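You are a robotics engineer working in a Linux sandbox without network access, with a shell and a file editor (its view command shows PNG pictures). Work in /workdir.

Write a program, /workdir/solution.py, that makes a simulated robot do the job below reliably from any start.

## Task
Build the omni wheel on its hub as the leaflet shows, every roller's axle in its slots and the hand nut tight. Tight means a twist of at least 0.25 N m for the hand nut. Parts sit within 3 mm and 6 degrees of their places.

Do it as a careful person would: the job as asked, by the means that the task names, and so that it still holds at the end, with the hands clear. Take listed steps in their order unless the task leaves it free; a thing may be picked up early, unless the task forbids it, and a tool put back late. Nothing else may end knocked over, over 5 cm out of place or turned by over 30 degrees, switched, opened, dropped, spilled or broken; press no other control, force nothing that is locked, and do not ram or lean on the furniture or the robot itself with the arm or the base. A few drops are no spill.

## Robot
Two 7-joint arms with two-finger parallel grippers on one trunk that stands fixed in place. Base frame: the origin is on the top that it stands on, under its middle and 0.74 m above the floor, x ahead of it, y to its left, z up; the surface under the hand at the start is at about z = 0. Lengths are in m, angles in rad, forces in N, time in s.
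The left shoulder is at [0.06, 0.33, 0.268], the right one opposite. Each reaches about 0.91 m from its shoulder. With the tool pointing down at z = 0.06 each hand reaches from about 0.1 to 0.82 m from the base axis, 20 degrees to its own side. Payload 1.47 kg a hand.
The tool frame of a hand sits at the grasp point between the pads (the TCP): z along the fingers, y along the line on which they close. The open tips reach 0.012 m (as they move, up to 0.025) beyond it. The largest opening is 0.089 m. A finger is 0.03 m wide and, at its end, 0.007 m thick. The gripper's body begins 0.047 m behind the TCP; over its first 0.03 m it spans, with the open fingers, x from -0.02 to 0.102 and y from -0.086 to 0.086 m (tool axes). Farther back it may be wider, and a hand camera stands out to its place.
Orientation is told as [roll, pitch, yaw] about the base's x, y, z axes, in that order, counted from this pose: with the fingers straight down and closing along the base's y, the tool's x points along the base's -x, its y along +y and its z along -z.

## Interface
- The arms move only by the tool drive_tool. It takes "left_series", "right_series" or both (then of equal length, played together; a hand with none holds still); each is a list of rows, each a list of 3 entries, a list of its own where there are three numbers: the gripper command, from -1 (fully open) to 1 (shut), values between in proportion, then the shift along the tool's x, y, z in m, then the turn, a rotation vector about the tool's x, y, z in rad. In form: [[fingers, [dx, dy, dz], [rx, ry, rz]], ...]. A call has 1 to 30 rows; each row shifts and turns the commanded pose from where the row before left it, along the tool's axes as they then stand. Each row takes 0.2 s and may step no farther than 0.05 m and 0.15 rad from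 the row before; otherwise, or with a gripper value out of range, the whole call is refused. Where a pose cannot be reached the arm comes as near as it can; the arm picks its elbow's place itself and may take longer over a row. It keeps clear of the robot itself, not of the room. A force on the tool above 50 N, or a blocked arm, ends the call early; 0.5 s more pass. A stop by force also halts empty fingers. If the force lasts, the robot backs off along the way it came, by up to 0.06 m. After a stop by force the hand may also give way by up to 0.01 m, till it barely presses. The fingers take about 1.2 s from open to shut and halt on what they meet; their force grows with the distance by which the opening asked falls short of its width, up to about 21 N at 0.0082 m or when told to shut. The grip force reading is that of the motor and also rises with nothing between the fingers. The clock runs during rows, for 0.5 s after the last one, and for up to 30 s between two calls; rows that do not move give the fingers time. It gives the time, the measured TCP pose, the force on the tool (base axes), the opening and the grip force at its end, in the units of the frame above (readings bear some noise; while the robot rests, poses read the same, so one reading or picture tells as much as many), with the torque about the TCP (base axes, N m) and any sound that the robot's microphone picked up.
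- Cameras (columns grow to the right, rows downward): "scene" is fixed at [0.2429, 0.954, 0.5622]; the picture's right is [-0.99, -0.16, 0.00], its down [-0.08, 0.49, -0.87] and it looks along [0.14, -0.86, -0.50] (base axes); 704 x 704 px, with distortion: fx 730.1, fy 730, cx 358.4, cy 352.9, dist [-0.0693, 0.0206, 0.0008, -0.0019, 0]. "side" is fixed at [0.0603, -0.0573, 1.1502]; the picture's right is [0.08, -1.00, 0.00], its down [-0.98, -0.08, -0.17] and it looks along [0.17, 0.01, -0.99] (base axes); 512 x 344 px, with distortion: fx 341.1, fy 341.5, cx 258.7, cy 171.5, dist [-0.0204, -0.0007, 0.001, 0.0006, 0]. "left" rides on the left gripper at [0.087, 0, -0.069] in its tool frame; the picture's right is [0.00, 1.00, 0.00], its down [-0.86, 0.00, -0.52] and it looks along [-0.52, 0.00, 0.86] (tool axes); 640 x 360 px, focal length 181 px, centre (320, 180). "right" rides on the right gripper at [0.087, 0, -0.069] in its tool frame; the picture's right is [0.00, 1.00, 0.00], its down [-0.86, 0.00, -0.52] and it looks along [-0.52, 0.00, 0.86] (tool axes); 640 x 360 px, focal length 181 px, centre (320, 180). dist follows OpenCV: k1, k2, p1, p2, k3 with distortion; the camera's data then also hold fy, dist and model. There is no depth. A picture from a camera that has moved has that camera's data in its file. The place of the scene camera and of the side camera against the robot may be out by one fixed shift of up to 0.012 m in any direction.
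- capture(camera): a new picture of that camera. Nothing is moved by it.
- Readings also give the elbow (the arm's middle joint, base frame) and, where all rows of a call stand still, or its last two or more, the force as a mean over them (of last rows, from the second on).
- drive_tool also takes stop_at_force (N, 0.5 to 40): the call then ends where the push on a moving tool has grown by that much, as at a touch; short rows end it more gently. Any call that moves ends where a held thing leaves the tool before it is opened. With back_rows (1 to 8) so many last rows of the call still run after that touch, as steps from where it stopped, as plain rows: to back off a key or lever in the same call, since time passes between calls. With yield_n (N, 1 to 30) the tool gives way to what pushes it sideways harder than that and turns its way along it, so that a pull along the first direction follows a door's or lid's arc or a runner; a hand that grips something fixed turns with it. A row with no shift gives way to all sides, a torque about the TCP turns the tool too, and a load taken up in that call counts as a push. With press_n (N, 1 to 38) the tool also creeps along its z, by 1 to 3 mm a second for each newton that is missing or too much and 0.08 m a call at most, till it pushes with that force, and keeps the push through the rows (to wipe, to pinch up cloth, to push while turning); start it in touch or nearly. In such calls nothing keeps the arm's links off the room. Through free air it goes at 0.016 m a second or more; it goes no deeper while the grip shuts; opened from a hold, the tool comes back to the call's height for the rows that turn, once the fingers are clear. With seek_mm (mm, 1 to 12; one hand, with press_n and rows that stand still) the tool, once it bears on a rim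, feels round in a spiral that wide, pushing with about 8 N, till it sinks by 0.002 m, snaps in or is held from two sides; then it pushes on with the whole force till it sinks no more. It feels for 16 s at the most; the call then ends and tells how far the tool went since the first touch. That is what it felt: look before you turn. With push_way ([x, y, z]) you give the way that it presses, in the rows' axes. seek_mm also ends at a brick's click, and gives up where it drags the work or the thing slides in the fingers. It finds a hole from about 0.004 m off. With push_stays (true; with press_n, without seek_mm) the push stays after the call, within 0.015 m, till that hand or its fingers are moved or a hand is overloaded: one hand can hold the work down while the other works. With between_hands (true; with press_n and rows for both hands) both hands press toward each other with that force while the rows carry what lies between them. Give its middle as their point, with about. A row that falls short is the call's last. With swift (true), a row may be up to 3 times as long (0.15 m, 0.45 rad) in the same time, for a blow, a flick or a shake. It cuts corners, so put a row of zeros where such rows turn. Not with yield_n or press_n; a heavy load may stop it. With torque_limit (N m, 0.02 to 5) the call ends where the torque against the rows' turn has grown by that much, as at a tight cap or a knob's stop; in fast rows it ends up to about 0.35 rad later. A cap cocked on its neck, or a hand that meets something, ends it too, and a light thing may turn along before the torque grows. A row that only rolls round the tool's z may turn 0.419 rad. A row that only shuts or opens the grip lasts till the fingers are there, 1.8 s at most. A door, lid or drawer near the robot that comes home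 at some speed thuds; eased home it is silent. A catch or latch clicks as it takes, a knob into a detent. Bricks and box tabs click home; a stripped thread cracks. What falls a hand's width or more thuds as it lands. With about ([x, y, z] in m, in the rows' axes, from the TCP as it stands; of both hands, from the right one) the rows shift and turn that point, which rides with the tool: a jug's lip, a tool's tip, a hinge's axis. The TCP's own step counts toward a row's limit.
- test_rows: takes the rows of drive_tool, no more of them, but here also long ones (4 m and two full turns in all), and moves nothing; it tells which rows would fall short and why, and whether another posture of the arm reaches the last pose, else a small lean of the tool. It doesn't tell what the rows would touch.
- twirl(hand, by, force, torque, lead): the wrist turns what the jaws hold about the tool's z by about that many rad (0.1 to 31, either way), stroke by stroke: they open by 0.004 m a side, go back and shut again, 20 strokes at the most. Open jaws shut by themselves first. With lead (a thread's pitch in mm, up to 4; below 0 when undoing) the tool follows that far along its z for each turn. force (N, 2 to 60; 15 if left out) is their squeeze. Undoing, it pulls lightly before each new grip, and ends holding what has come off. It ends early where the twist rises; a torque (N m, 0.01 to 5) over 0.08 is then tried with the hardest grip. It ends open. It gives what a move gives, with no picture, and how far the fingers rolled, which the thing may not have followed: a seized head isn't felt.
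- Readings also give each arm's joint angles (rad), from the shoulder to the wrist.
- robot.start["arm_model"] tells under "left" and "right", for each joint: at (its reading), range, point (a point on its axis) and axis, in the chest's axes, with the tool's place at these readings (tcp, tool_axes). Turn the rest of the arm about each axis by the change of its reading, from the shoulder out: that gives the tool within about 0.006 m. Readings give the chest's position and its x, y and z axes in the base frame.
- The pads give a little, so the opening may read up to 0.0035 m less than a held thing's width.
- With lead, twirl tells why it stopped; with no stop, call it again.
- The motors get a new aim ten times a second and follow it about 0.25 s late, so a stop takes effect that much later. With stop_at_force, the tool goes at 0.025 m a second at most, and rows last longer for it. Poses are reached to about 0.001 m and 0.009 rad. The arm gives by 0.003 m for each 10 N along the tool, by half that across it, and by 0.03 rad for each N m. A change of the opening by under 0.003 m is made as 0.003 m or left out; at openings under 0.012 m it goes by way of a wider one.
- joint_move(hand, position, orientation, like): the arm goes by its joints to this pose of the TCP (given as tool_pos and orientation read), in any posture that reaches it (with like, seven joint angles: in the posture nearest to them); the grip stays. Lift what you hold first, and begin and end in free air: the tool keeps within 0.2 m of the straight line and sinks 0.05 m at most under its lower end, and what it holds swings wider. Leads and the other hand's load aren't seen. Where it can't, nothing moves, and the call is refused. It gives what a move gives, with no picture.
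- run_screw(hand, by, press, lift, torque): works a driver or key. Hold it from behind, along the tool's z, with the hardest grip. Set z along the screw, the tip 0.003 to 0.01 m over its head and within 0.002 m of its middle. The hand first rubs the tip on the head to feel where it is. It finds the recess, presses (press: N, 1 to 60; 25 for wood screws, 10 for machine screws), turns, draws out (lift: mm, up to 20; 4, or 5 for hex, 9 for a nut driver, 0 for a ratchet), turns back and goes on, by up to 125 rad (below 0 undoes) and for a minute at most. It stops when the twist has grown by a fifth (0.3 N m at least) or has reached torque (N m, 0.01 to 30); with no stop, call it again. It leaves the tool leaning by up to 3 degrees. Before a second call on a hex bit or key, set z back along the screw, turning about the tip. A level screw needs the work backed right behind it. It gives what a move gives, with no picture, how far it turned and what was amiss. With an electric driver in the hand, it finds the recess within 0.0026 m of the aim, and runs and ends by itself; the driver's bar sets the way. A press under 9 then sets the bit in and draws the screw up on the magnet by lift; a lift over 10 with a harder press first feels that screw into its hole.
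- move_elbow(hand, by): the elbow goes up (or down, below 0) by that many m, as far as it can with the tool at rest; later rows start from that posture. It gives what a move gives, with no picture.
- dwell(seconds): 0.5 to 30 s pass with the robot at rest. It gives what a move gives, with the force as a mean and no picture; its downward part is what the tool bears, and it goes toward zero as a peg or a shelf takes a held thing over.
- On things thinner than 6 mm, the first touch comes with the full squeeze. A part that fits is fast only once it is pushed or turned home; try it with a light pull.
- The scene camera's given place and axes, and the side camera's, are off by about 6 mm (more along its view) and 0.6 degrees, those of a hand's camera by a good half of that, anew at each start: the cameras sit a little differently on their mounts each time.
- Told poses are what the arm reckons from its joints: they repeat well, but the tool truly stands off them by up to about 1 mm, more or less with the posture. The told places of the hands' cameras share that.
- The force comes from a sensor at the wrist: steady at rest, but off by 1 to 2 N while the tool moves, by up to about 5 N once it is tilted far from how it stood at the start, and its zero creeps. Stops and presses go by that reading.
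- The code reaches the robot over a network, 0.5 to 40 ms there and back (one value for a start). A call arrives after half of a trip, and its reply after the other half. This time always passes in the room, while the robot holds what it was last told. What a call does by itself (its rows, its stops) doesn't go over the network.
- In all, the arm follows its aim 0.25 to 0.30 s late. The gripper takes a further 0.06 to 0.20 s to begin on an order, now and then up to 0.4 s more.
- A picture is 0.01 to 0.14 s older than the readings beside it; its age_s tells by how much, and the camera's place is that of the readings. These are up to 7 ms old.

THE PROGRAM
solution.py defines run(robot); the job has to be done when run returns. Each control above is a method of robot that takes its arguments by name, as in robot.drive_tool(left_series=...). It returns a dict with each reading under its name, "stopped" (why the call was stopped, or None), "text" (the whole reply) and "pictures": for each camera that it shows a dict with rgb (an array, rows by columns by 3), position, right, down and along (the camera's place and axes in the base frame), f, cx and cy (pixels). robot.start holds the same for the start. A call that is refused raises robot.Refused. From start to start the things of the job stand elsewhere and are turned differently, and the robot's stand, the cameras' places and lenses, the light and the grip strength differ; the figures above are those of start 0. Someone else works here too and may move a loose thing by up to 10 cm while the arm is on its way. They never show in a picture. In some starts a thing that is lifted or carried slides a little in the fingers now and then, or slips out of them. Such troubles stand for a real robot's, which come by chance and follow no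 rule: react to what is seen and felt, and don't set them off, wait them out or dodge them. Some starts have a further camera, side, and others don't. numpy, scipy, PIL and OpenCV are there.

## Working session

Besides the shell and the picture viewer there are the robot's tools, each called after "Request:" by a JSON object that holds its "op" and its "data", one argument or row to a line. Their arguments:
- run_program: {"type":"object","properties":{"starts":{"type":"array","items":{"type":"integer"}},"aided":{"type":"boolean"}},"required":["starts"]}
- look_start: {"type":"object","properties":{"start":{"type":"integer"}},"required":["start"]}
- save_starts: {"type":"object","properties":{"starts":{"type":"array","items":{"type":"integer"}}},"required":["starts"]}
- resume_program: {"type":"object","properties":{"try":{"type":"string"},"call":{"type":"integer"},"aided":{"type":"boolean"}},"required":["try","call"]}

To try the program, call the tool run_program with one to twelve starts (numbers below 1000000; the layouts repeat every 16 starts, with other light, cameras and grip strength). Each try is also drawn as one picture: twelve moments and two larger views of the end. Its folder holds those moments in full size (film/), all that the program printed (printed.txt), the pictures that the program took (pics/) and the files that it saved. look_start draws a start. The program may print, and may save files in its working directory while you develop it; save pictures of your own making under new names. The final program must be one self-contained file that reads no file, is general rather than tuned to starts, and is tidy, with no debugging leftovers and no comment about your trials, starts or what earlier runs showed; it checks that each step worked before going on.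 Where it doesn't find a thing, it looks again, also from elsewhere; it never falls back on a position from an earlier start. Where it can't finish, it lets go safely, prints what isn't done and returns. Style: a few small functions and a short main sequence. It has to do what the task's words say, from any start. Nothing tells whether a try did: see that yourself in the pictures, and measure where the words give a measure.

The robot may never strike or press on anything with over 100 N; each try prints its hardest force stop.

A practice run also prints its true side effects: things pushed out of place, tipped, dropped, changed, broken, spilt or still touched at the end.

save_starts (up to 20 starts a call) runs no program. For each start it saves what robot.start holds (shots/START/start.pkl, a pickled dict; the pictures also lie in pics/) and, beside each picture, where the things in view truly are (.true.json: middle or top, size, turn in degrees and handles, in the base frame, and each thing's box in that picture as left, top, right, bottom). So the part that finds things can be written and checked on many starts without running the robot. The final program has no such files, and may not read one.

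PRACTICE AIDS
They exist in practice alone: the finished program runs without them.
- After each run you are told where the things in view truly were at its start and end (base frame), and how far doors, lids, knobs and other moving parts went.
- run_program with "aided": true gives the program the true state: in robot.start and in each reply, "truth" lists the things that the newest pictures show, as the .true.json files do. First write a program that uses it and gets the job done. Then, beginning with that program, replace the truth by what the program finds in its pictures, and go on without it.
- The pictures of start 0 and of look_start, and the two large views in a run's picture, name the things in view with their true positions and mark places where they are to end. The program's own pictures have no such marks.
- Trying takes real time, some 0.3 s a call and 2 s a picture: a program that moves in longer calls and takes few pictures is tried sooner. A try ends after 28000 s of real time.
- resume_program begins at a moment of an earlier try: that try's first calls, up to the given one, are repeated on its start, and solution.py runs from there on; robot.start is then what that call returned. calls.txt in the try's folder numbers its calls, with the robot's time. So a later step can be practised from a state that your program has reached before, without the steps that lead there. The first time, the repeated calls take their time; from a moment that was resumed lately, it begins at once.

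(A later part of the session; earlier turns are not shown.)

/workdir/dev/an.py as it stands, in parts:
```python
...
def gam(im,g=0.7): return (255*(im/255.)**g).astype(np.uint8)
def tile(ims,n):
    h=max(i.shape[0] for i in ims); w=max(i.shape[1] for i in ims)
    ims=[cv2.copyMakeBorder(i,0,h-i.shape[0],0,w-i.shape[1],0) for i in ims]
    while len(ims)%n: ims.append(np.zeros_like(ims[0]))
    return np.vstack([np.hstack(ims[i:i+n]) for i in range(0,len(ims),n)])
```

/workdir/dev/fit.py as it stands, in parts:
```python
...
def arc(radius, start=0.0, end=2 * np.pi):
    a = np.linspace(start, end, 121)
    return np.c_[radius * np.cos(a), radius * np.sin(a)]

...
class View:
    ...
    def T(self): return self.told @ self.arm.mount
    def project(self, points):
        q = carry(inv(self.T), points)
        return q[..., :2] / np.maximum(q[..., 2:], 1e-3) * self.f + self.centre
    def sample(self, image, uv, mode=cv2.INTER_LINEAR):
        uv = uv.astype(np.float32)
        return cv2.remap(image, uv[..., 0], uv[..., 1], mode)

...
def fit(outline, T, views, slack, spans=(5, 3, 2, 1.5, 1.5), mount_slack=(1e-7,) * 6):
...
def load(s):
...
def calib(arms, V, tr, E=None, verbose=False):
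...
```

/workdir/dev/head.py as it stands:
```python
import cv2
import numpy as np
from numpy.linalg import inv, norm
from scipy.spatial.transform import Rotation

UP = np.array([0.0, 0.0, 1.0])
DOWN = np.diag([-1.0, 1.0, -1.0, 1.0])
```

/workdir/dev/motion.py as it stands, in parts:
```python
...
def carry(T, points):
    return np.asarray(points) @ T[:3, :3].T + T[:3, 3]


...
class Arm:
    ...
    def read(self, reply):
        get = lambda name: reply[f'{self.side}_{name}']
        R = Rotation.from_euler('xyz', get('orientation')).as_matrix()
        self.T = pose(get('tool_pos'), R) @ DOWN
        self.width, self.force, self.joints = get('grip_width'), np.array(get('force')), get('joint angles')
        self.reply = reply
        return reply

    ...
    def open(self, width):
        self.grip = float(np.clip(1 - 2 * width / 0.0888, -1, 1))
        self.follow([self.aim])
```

View /workdir/v/a.png

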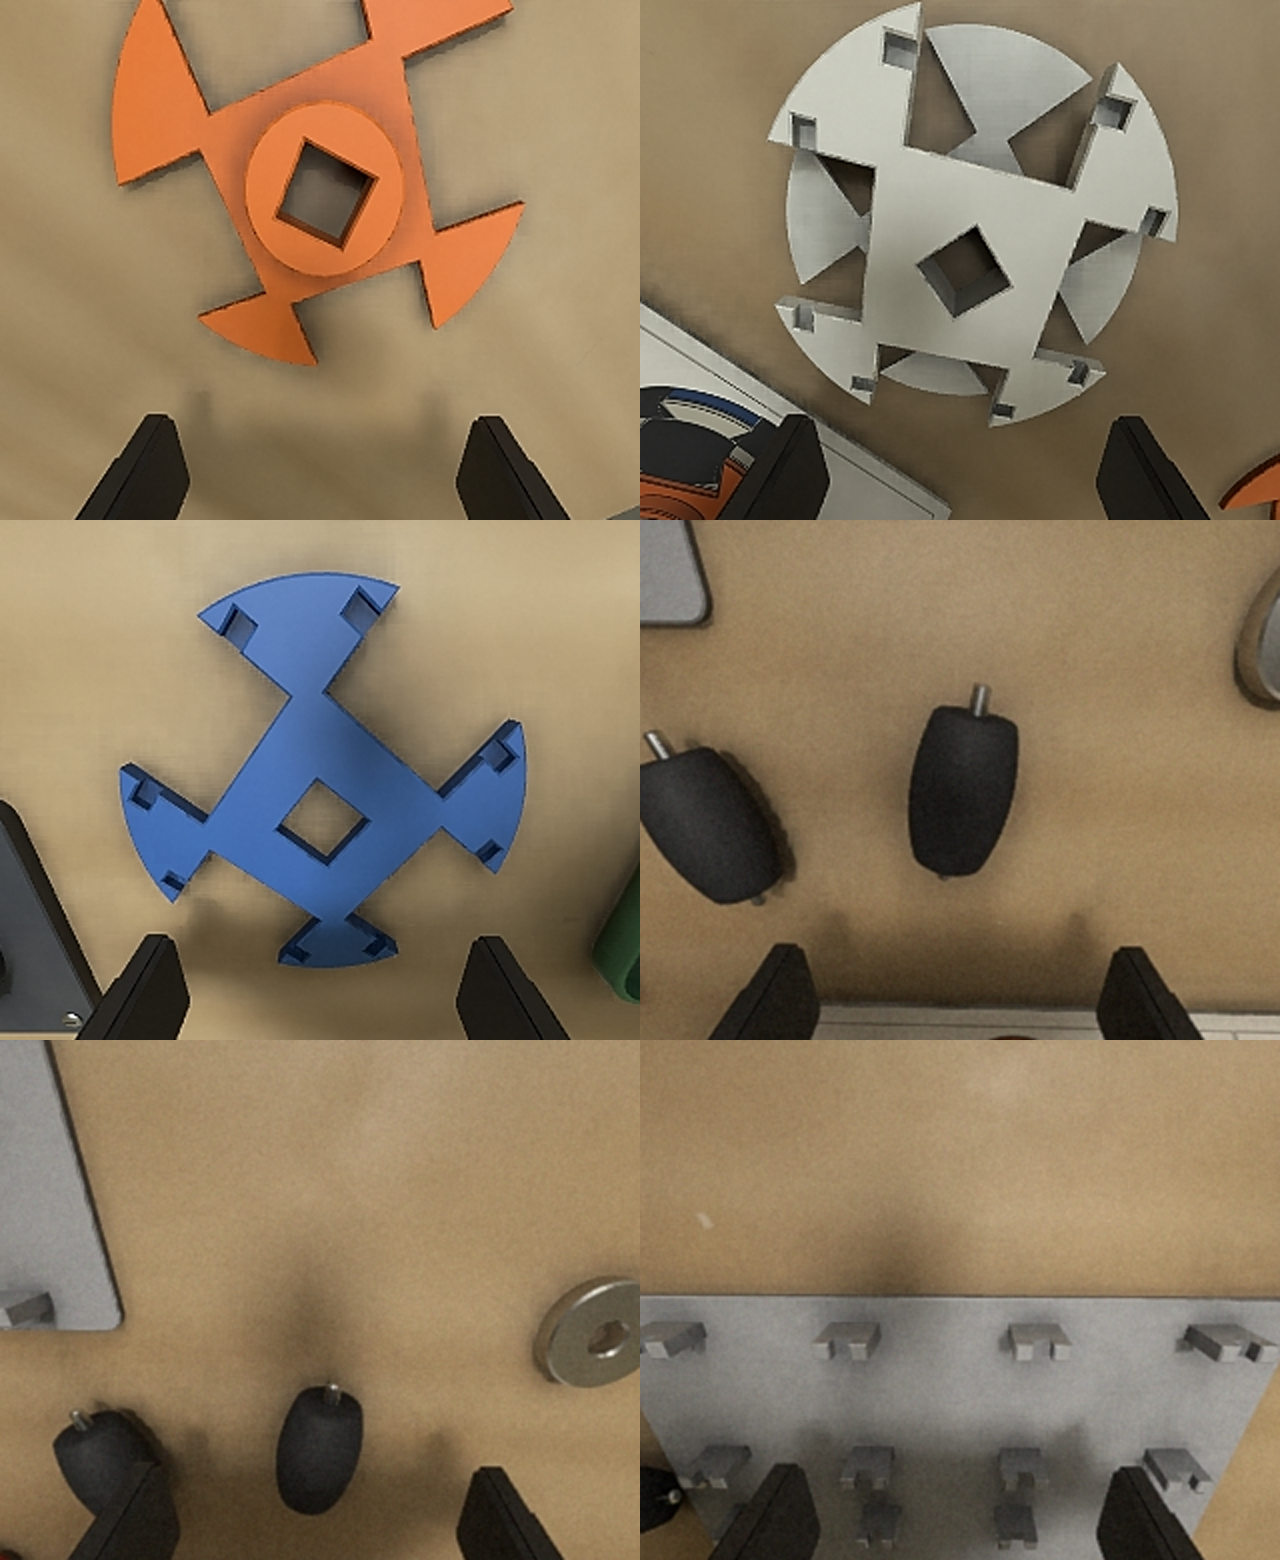

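```bash
cd /workdir; cat dev/e3.py; cat > /tmp/a.py <<'E'
exec(open('dev/fit.py').read().split("if __name__")[0]); exec(open('dev/an.py').read())
S=pickle.load(open('runs/005_start0/shots.pkl','rb'))
for i,s in enumerate(S): print(i,[ (x if isinstance(x,(str,float)) else (np.round(x,3) if isinstance(x,np.ndarray) and x.size<4 else type(x).__name__)) for x in s])
cv2.imwrite('v/a.png', tile([gam(s[3]['rgb'][...,::-1],.6) for s in S],3))
E
python /tmp/a.py
```

```text
def run(robot):
    L, Rr = Arm(robot, 'left'), Arm(robot, 'right')
    np.set_printoptions(suppress=True, precision=4, linewidth=200)
    shots = []
    def snap(a, tag):
        r = robot.capture(camera=a.side)
        shots.append((tag, a.p.copy(), a.R.copy(), r['pictures'][a.side], L.p.copy(), L.R.copy(), L.r['left_grip_width']))
    L.go([0.36, 0.18, 0.15], down(1.0))
    L.go([0.36, 0.18, 0.15], down(0.0))
    def rel(d, n=1, **k):
        p0 = L.p.copy(); R = L.R.copy()
        r = L.drive([[L.grip, list(d), [0, 0, 0]]] * n, **k)
        print('rel', np.array(d) * 1000 * n, k, 'got', R.T @ (L.p - p0) * 1000, Rot.from_matrix(R.T @ L.R).as_rotvec() * 1000, r['time'], r['left_force'])
    for i in range(3): rel([0, 0, 0])
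    for i in range(6): rel([0.0002, 0, 0])
    for i in range(6): rel([0, 0.0005, 0])
    for i in range(4): rel([0, 0, 0.001])
    for i in range(4): rel([0, 0, 0.003], stop_at_force=3)
    for i in range(4): rel([0, 0, -0.002], 3)
    for i in range(2): rel([0, 0, 0], 4)
    r = robot.dwell(seconds=1); print(r['left_tool_pos'], L.p)
    print(robot.test_rows(left_series=[[-1, [0, 0, -0.1], [0, 0, 0]], [-1, [0.3, -0.18, 0.1], [0, 0, 0]], [-1, [-0.9, 0, 0], [0, 0, 0]]]))
    L.go([0.36, 0.25, 0.15], down(1.57))
    L.go([0.38, 0.32, 0.05], down(1.57))
    for w in (0.0888, 0.07, 0.057, 0.04, 0.029, 0.015, 0.0):
        r = L.setgrip(w)
        L.go([0.38, 0.32, 0.03], down(1.57))
        r = L.drive([[L.grip, [0, 0, 0.002], [0, 0, 0]]] * 15, stop_at_force=2)
        print('touch', w, r['left_grip_width'], L.p, r['left_force'], r['stopped'], r['time'])
        L.go([0.38, 0.32, 0.04])
    L.go([0.38, 0.32, 0.25], down(0.3))
    L.go([0.40, 0.05, 0.27], down(0.0))
    Rs = Rot.from_euler('yz', [-1.0, 1.57]).as_matrix() @ R0
    Rr.go([0.40, -0.25, 0.30], down(0.5))
    Rr.go([0.40, -0.15, 0.32], Rot.from_euler('yz', [-1.0, 1.2]).as_matrix() @ R0)
    Rr.go([0.40, -0.04, 0.36], Rot.from_euler('yz', [-1.0, 1.2]).as_matrix() @ R0)
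    print(Rr.r['text'])
    for yaw in (0, 1.57):
        L.go([0.40, 0.08, 0.27], down(yaw - 0.3 * (yaw > 0)))
        for w in (0.0888, 0.057, 0.029, 0.0):
            L.setgrip(w)
            snap(Rr, 'grip'); snap(L, 'own')
            if yaw == 0: break
    pickle.dump(shots, open('shots.pkl', 'wb'))
0 ['grip', array([ 0.4 , -0.04,  0.36]), 'ndarray', 'dict', array([0.4 , 0.08, 0.27]), 'ndarray', 0.0888]
1 ['own', array([0.4 , 0.08, 0.27]), 'ndarray', 'dict', array([0.4 , 0.08, 0.27]), 'ndarray', 0.0888]
2 ['grip', array([ 0.4 , -0.04,  0.36]), 'ndarray', 'dict', array([0.4 , 0.08, 0.27]), 'ndarray', 0.0885]
3 ['own', array([0.4 , 0.08, 0.27]), 'ndarray', 'dict', array([0.4 , 0.08, 0.27]), 'ndarray', 0.0885]
4 ['grip', array([ 0.4 , -0.04,  0.36]), 'ndarray', 'dict', array([0.4 , 0.08, 0.27]), 'ndarray', 0.0563]
5 ['own', array([0.4 , 0.08, 0.27]), 'ndarray', 'dict', array([0.4 , 0.08, 0.27]), 'ndarray', 0.0563]
6 ['grip', array([ 0.4 , -0.04,  0.36]), 'ndarray', 'dict', array([0.4 , 0.08, 0.27]), 'ndarray', 0.0283]
7 ['own', array([0.4 , 0.08, 0.27]), 'ndarray', 'dict', array([0.4 , 0.08, 0.27]), 'ndarray', 0.0283]
8 ['grip', array([ 0.4 , -0.04,  0.36]), 'ndarray', 'dict', array([0.4 , 0.08, 0.27]), 'ndarray', 0.0]
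9 ['own', array([0.4 , 0.08, 0.27]), 'ndarray', 'dict', array([0.4 , 0.08, 0.27]), 'ndarray', 0.0]
```

View /workdir/v/a.png

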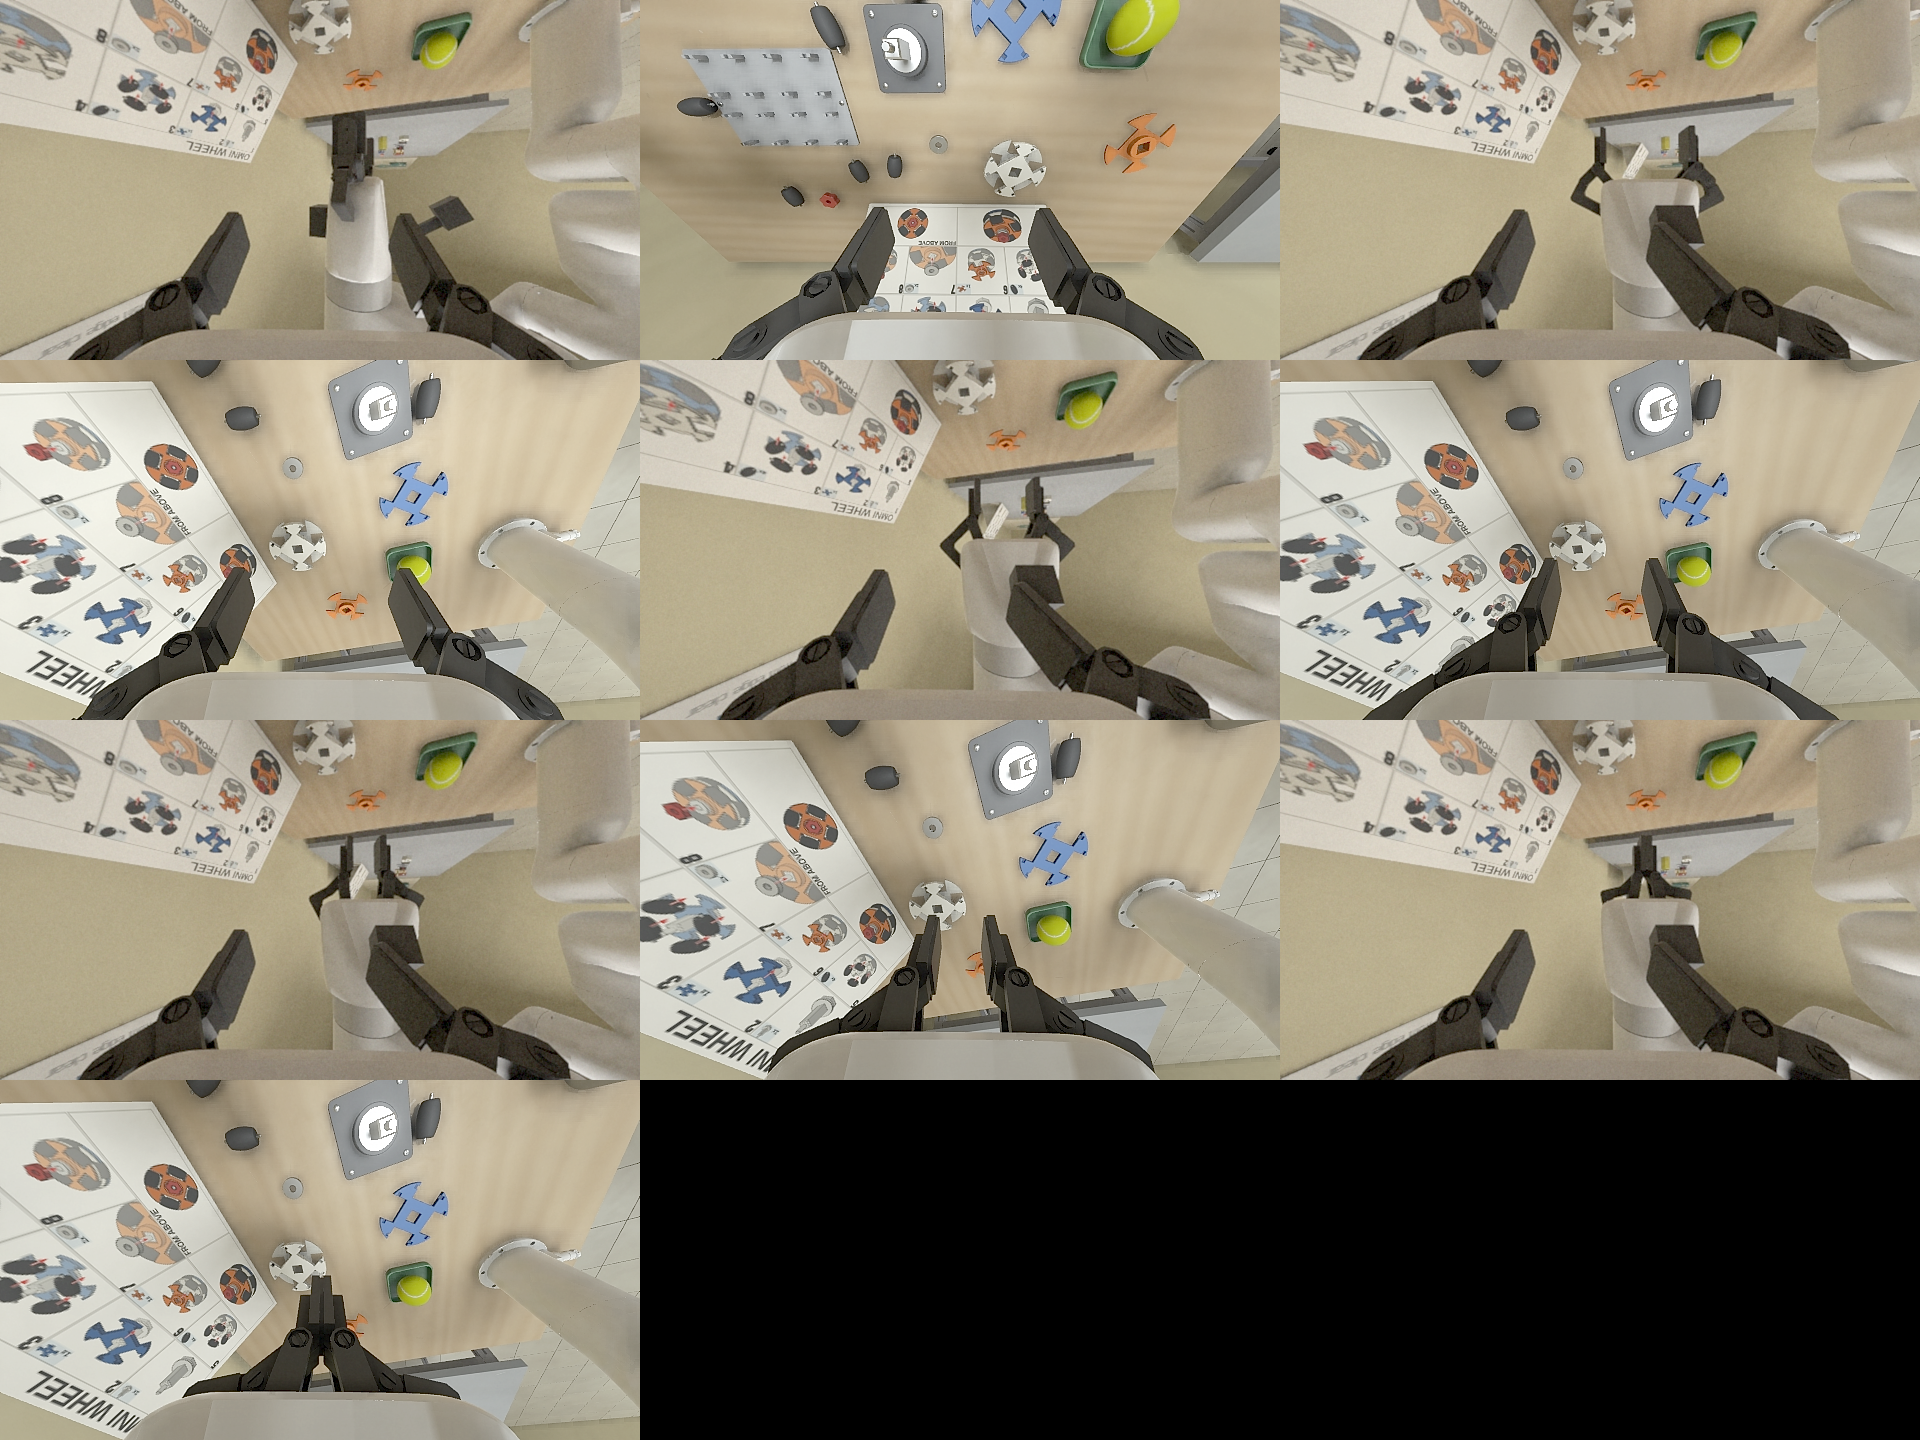

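```bash
cd /workdir; cat > /tmp/a.py <<'E'
exec(open('dev/fit.py').read().split("if __name__")[0]); exec(open('dev/an.py').read())
import collections
st=collections.defaultdict(list); refs=[]
G=np.stack(np.meshgrid(np.arange(0,.52,.01),np.arange(-.6,.6,.01),[0]),-1).reshape(-1,3)
def feat(c):
    l=np.log(c+4); return np.stack([l.mean(-1),l[...,0]-l[...,1],l[...,1]-l[...,2]],-1)
for s in range(16,32):
    arms,V,tr=load(s); calib(arms,V,tr)
    for v in V:
        def samp(P):
            uv=v.project(P)[None]; ok=v.sample(v.open,uv)[0]>.99; return feat(v.sample(v.rgb,uv)[0][ok])
        g=samp(G); ref=np.median(g,0); refs.append(np.r_[s,v.arm.side=='left',ref])
        for t in tr:
            c=np.array(t['centre']); n=t['name']
            d=norm(c-v.T[:3,3])
            if d>.42: continue
            ring=lambda r,z: np.c_[arc(r)[::10]+c[:2],np.full(13,z)]
            P={'lower spider':ring(.022,.009),'double spider':ring(.022,.026),'top spider':ring(.018,.015),'wheel roller':ring(.006,c[2]),'thick washer':ring(.012,.009),'hand nut':ring(.011,.018),'wheel hub':ring(.047,.008),'tennis ball':ring(.015,.04),'small green dish':ring(.046,.015)}.get(n)
            if P is not None:
                f=samp(P)
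                if len(f)>6: st[n].append(np.median(f,0)-ref)
            if n=='wheel hub':
                f=samp(ring(.05,.004)+[.045,-.23,0])
                if len(f)>6: st['rack'].append(np.median(f,0)-ref)
                f=samp(ring(.02,.036))
                if len(f)>6: st['flange'].append(np.median(f,0)-ref)
        st['table'].append((g-ref)[::37])
for n,x in st.items():
    x=np.vstack(x); print(n,len(x)); print(np.percentile(x,[1,5,25,50,75,95,99],axis=0).T)
refs=np.array(refs)
for s in range(16,32):
    for l in (0,1):
        r=refs[(refs[:,0]==s)&(refs[:,1]==l)][:,2:]; print(s,l,r.mean(0),r.std(0),end=' | ')
    print()
E
python /tmp/a.py
```

```text
tennis ball 45
[[-1.03 -0.92 -0.82 -0.63 -0.55 -0.46 -0.14]
 [-0.23 -0.23 -0.22 -0.2  -0.2  -0.18 -0.17]
 [ 1.47  1.84  2.1   2.21  2.33  2.5   2.63]]
small green dish 50
[[-1.16 -1.1  -0.91 -0.71 -0.63 -0.5  -0.46]
 [-0.57 -0.53 -0.48 -0.45 -0.42 -0.39 -0.37]
 [ 0.04  0.06  0.11  0.14  0.2   0.26  0.33]]
table 16674
[[-1.48 -0.86 -0.19 -0.    0.12  0.26  0.41]
 [-0.5  -0.17 -0.04  0.    0.02  0.05  0.37]
 [-0.64 -0.28 -0.05  0.    0.03  0.1   0.76]]
double spider 69
[[ 0.18  0.25  0.42  0.49  0.55  0.66  0.72]
 [-0.15 -0.14 -0.13 -0.13 -0.12 -0.11 -0.09]
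 [-0.21 -0.21 -0.2  -0.19 -0.17 -0.14 -0.13]]
top spider 33
[[-0.36 -0.34 -0.21 -0.12 -0.1  -0.    0.02]
 [ 0.38  0.39  0.42  0.44  0.48  0.51  0.51]
 [ 0.16  0.17  0.25  0.27  0.39  0.48  0.57]]
wheel roller 707
[[-1.47 -1.32 -1.09 -0.92 -0.79 -0.63 -0.58]
 [-0.21 -0.17 -0.15 -0.14 -0.13 -0.1  -0.08]
 [-0.29 -0.28 -0.27 -0.25 -0.23 -0.19 -0.15]]
thick washer 113
[[-0.43 -0.35 -0.07  0.08  0.47  0.9   0.98]
 [-0.21 -0.18 -0.15 -0.12 -0.1  -0.07 -0.05]
 [-0.37 -0.35 -0.25 -0.19 -0.12 -0.04 -0.01]]
wheel hub 179
[[-0.98 -0.84 -0.59 -0.42 -0.34 -0.27 -0.23]
 [-0.18 -0.18 -0.16 -0.15 -0.14 -0.12 -0.1 ]
 [-0.3  -0.29 -0.28 -0.27 -0.26 -0.21 -0.19]]
rack 140
[[-0.39 -0.3  -0.1   0.05  0.11  0.17  0.21]
 [-0.17 -0.17 -0.16 -0.15 -0.14 -0.12 -0.11]
 [-0.29 -0.29 -0.27 -0.26 -0.25 -0.23 -0.22]]
lower spider 104
[[-0.49 -0.37 -0.17 -0.08 -0.03  0.04  0.15]
 [-0.61 -0.59 -0.53 -0.5  -0.45 -0.43 -0.4 ]
 [-0.74 -0.72 -0.71 -0.69 -0.66 -0.63 -0.61]]
flange 177
[[-0.69 -0.53  0.06  0.24  0.43  0.65  0.78]
 [-0.18 -0.17 -0.16 -0.14 -0.12 -0.07 -0.06]
 [-0.29 -0.28 -0.26 -0.24 -0.2  -0.07 -0.06]]
hand nut 101
[[-1.07 -0.95 -0.58 -0.46 -0.3  -0.06  0.09]
 [ 0.37  0.48  0.73  0.86  0.9   0.94  0.99]
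 [-0.23 -0.21 -0.15 -0.09 -0.05  0.04  0.08]]
16 0 [4.51 0.19 0.34] [0.1  0.   0.01] | 16 1 [4.46 0.18 0.35] [0.09 0.   0.01] | 
17 0 [4.72 0.15 0.27] [0.06 0.01 0.02] | 17 1 [4.66 0.16 0.29] [0.11 0.01 0.01] | 
18 0 [4.68 0.18 0.32] [0.07 0.01 0.01] | 18 1 [4.61 0.18 0.33] [0.05 0.   0.01] | 
19 0 [4.61 0.17 0.27] [0.06 0.01 0.02] | 19 1 [4.58 0.23 0.32] [0.07 0.   0.01] | 
20 0 [4.43 0.18 0.3 ] [0.09 0.01 0.01] | 20 1 [4.6  0.15 0.29] [0.07 0.   0.01] | 
21 0 [4.7  0.2  0.34] [0.07 0.01 0.01] | 21 1 [4.79 0.18 0.32] [0.06 0.   0.01] | 
22 0 [4.63 0.13 0.27] [0.09 0.01 0.01] | 22 1 [4.65 0.17 0.3 ] [0.05 0.   0.01] | 
23 0 [4.51 0.17 0.28] [0.05 0.   0.01] | 23 1 [4.56 0.25 0.3 ] [0.06 0.   0.01] | 
24 0 [4.61 0.16 0.28] [0.07 0.01 0.01] | 24 1 [4.64 0.18 0.28] [0.05 0.   0.01] | 
25 0 [4.86 0.17 0.35] [0.1  0.   0.01] | 25 1 [4.61 0.17 0.36] [0.07 0.   0.01] | 
26 0 [4.54 0.14 0.27] [0.07 0.   0.01] | 26 1 [4.62 0.2  0.31] [0.06 0.   0.01] | 
27 0 [4.51 0.16 0.3 ] [0.06 0.01 0.01] | 27 1 [4.63 0.13 0.28] [0.07 0.01 0.01] | 
28 0 [4.29 0.17 0.31] [0.09 0.01 0.01] | 28 1 [4.66 0.14 0.29] [0.04 0.   0.01] | 
29 0 [4.69 0.2  0.35] [0.09 0.01 0.01] | 29 1 [4.66 0.21 0.35] [0.08 0.01 0.01] | 
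30 0 [ 4.62 -0.2   0.13] [0.05 0.   0.01] | 30 1 [4.69 0.2  0.35] [0.06 0.   0.01] | 
31 0 [4.68 0.21 0.32] [0.08 0.01 0.01] | 31 1 [4.71 0.19 0.31] [0.08 0.01 0.01] | 
```

```bash
cd /workdir; cat > /tmp/a.py <<'E'
exec(open('dev/fit.py').read().split("if __name__")[0]); exec(open('dev/an.py').read())
ims=[]
X,Y=np.meshgrid(np.arange(.72,-.05,-.0015),np.arange(.72,-.72,-.0015),indexing='ij'); G=np.dstack([X,Y,X*0+.005])
for s in range(16,32):
    arms,V,tr=load(s); calib(arms,V,tr)
    g=lambda n:[t for t in tr if t['name']==n][0]
    print(s,g('wheel hub')['centre'],g('wheel leaflet')['centre'],g('wheel leaflet')['yaw'],g('small green dish')['centre'])
    if s not in (19,22,24,30): continue
    a=0;b=1e-9
    for v in V:
        uv=v.project(G); d=v.T[:3,3]-G; w=v.sample(v.open,uv)*d[...,2]**4/norm(d,axis=2)**6*(carry(inv(v.T),G)[...,2]>.02)
        a=a+w[...,None]*v.sample(v.norm,uv); b=b+w[...,None]
    ims.append(np.clip(a/b*[135,115,85],0,255).astype(np.uint8)[...,::-1])
cv2.imwrite('v/a.png',tile(ims,2))
E
python /tmp/a.py
```

```text
16 [0.295, 0.0, 0.062] [0.687, 0.069, 0.133] -91.0 [0.27, 0.31, 0.01]
17 [0.295, -0.15, 0.062] [0.7, -0.11, 0.133] -91.0 [0.178, 0.149, 0.01]
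18 [0.295, 0.05, 0.062] [0.71, -0.006, 0.133] -90.0 [0.289, 0.368, 0.01]
19 [0.295, 0.25, 0.062] [0.684, 0.301, 0.133] -89.0 [0.13, 0.523, 0.01]
20 [0.245, 0.05, 0.062] [0.63, 0.062, 0.133] -89.0 [0.188, 0.378, 0.01]
21 [0.295, 0.05, 0.062] [0.678, 0.065, 0.133] -91.0 [0.255, 0.336, 0.01]
22 [0.245, 0.1, 0.062] [0.648, 0.142, 0.133] -86.0 [0.128, 0.444, 0.01]
23 [0.295, 0.05, 0.062] [0.69, 0.088, 0.133] -91.0 [0.231, 0.388, 0.01]
24 [0.245, 0.1, 0.062] [0.638, 0.047, 0.133] -85.0 [0.219, 0.381, 0.01]
25 [0.295, 0.05, 0.062] [0.698, 0.023, 0.133] -89.0 [0.253, 0.349, 0.01]
26 [0.295, 0.05, 0.062] [0.696, 0.049, 0.133] -89.0 [0.225, 0.404, 0.01]
27 [0.295, -0.05, 0.062] [0.687, -0.109, 0.133] -85.0 [0.133, 0.211, 0.01]
28 [0.295, 0.15, 0.062] [0.703, 0.191, 0.133] -92.0 [0.159, 0.446, 0.01]
29 [0.295, -0.05, 0.062] [0.695, -0.022, 0.133] -87.0 [0.215, 0.289, 0.01]
30 [0.295, 0.1, 0.062] [0.676, 0.063, 0.133] -88.0 [0.188, 0.436, 0.01]
31 [0.295, 0.05, 0.062] [0.703, 0.068, 0.133] -91.0 [0.196, 0.411, 0.01]
```

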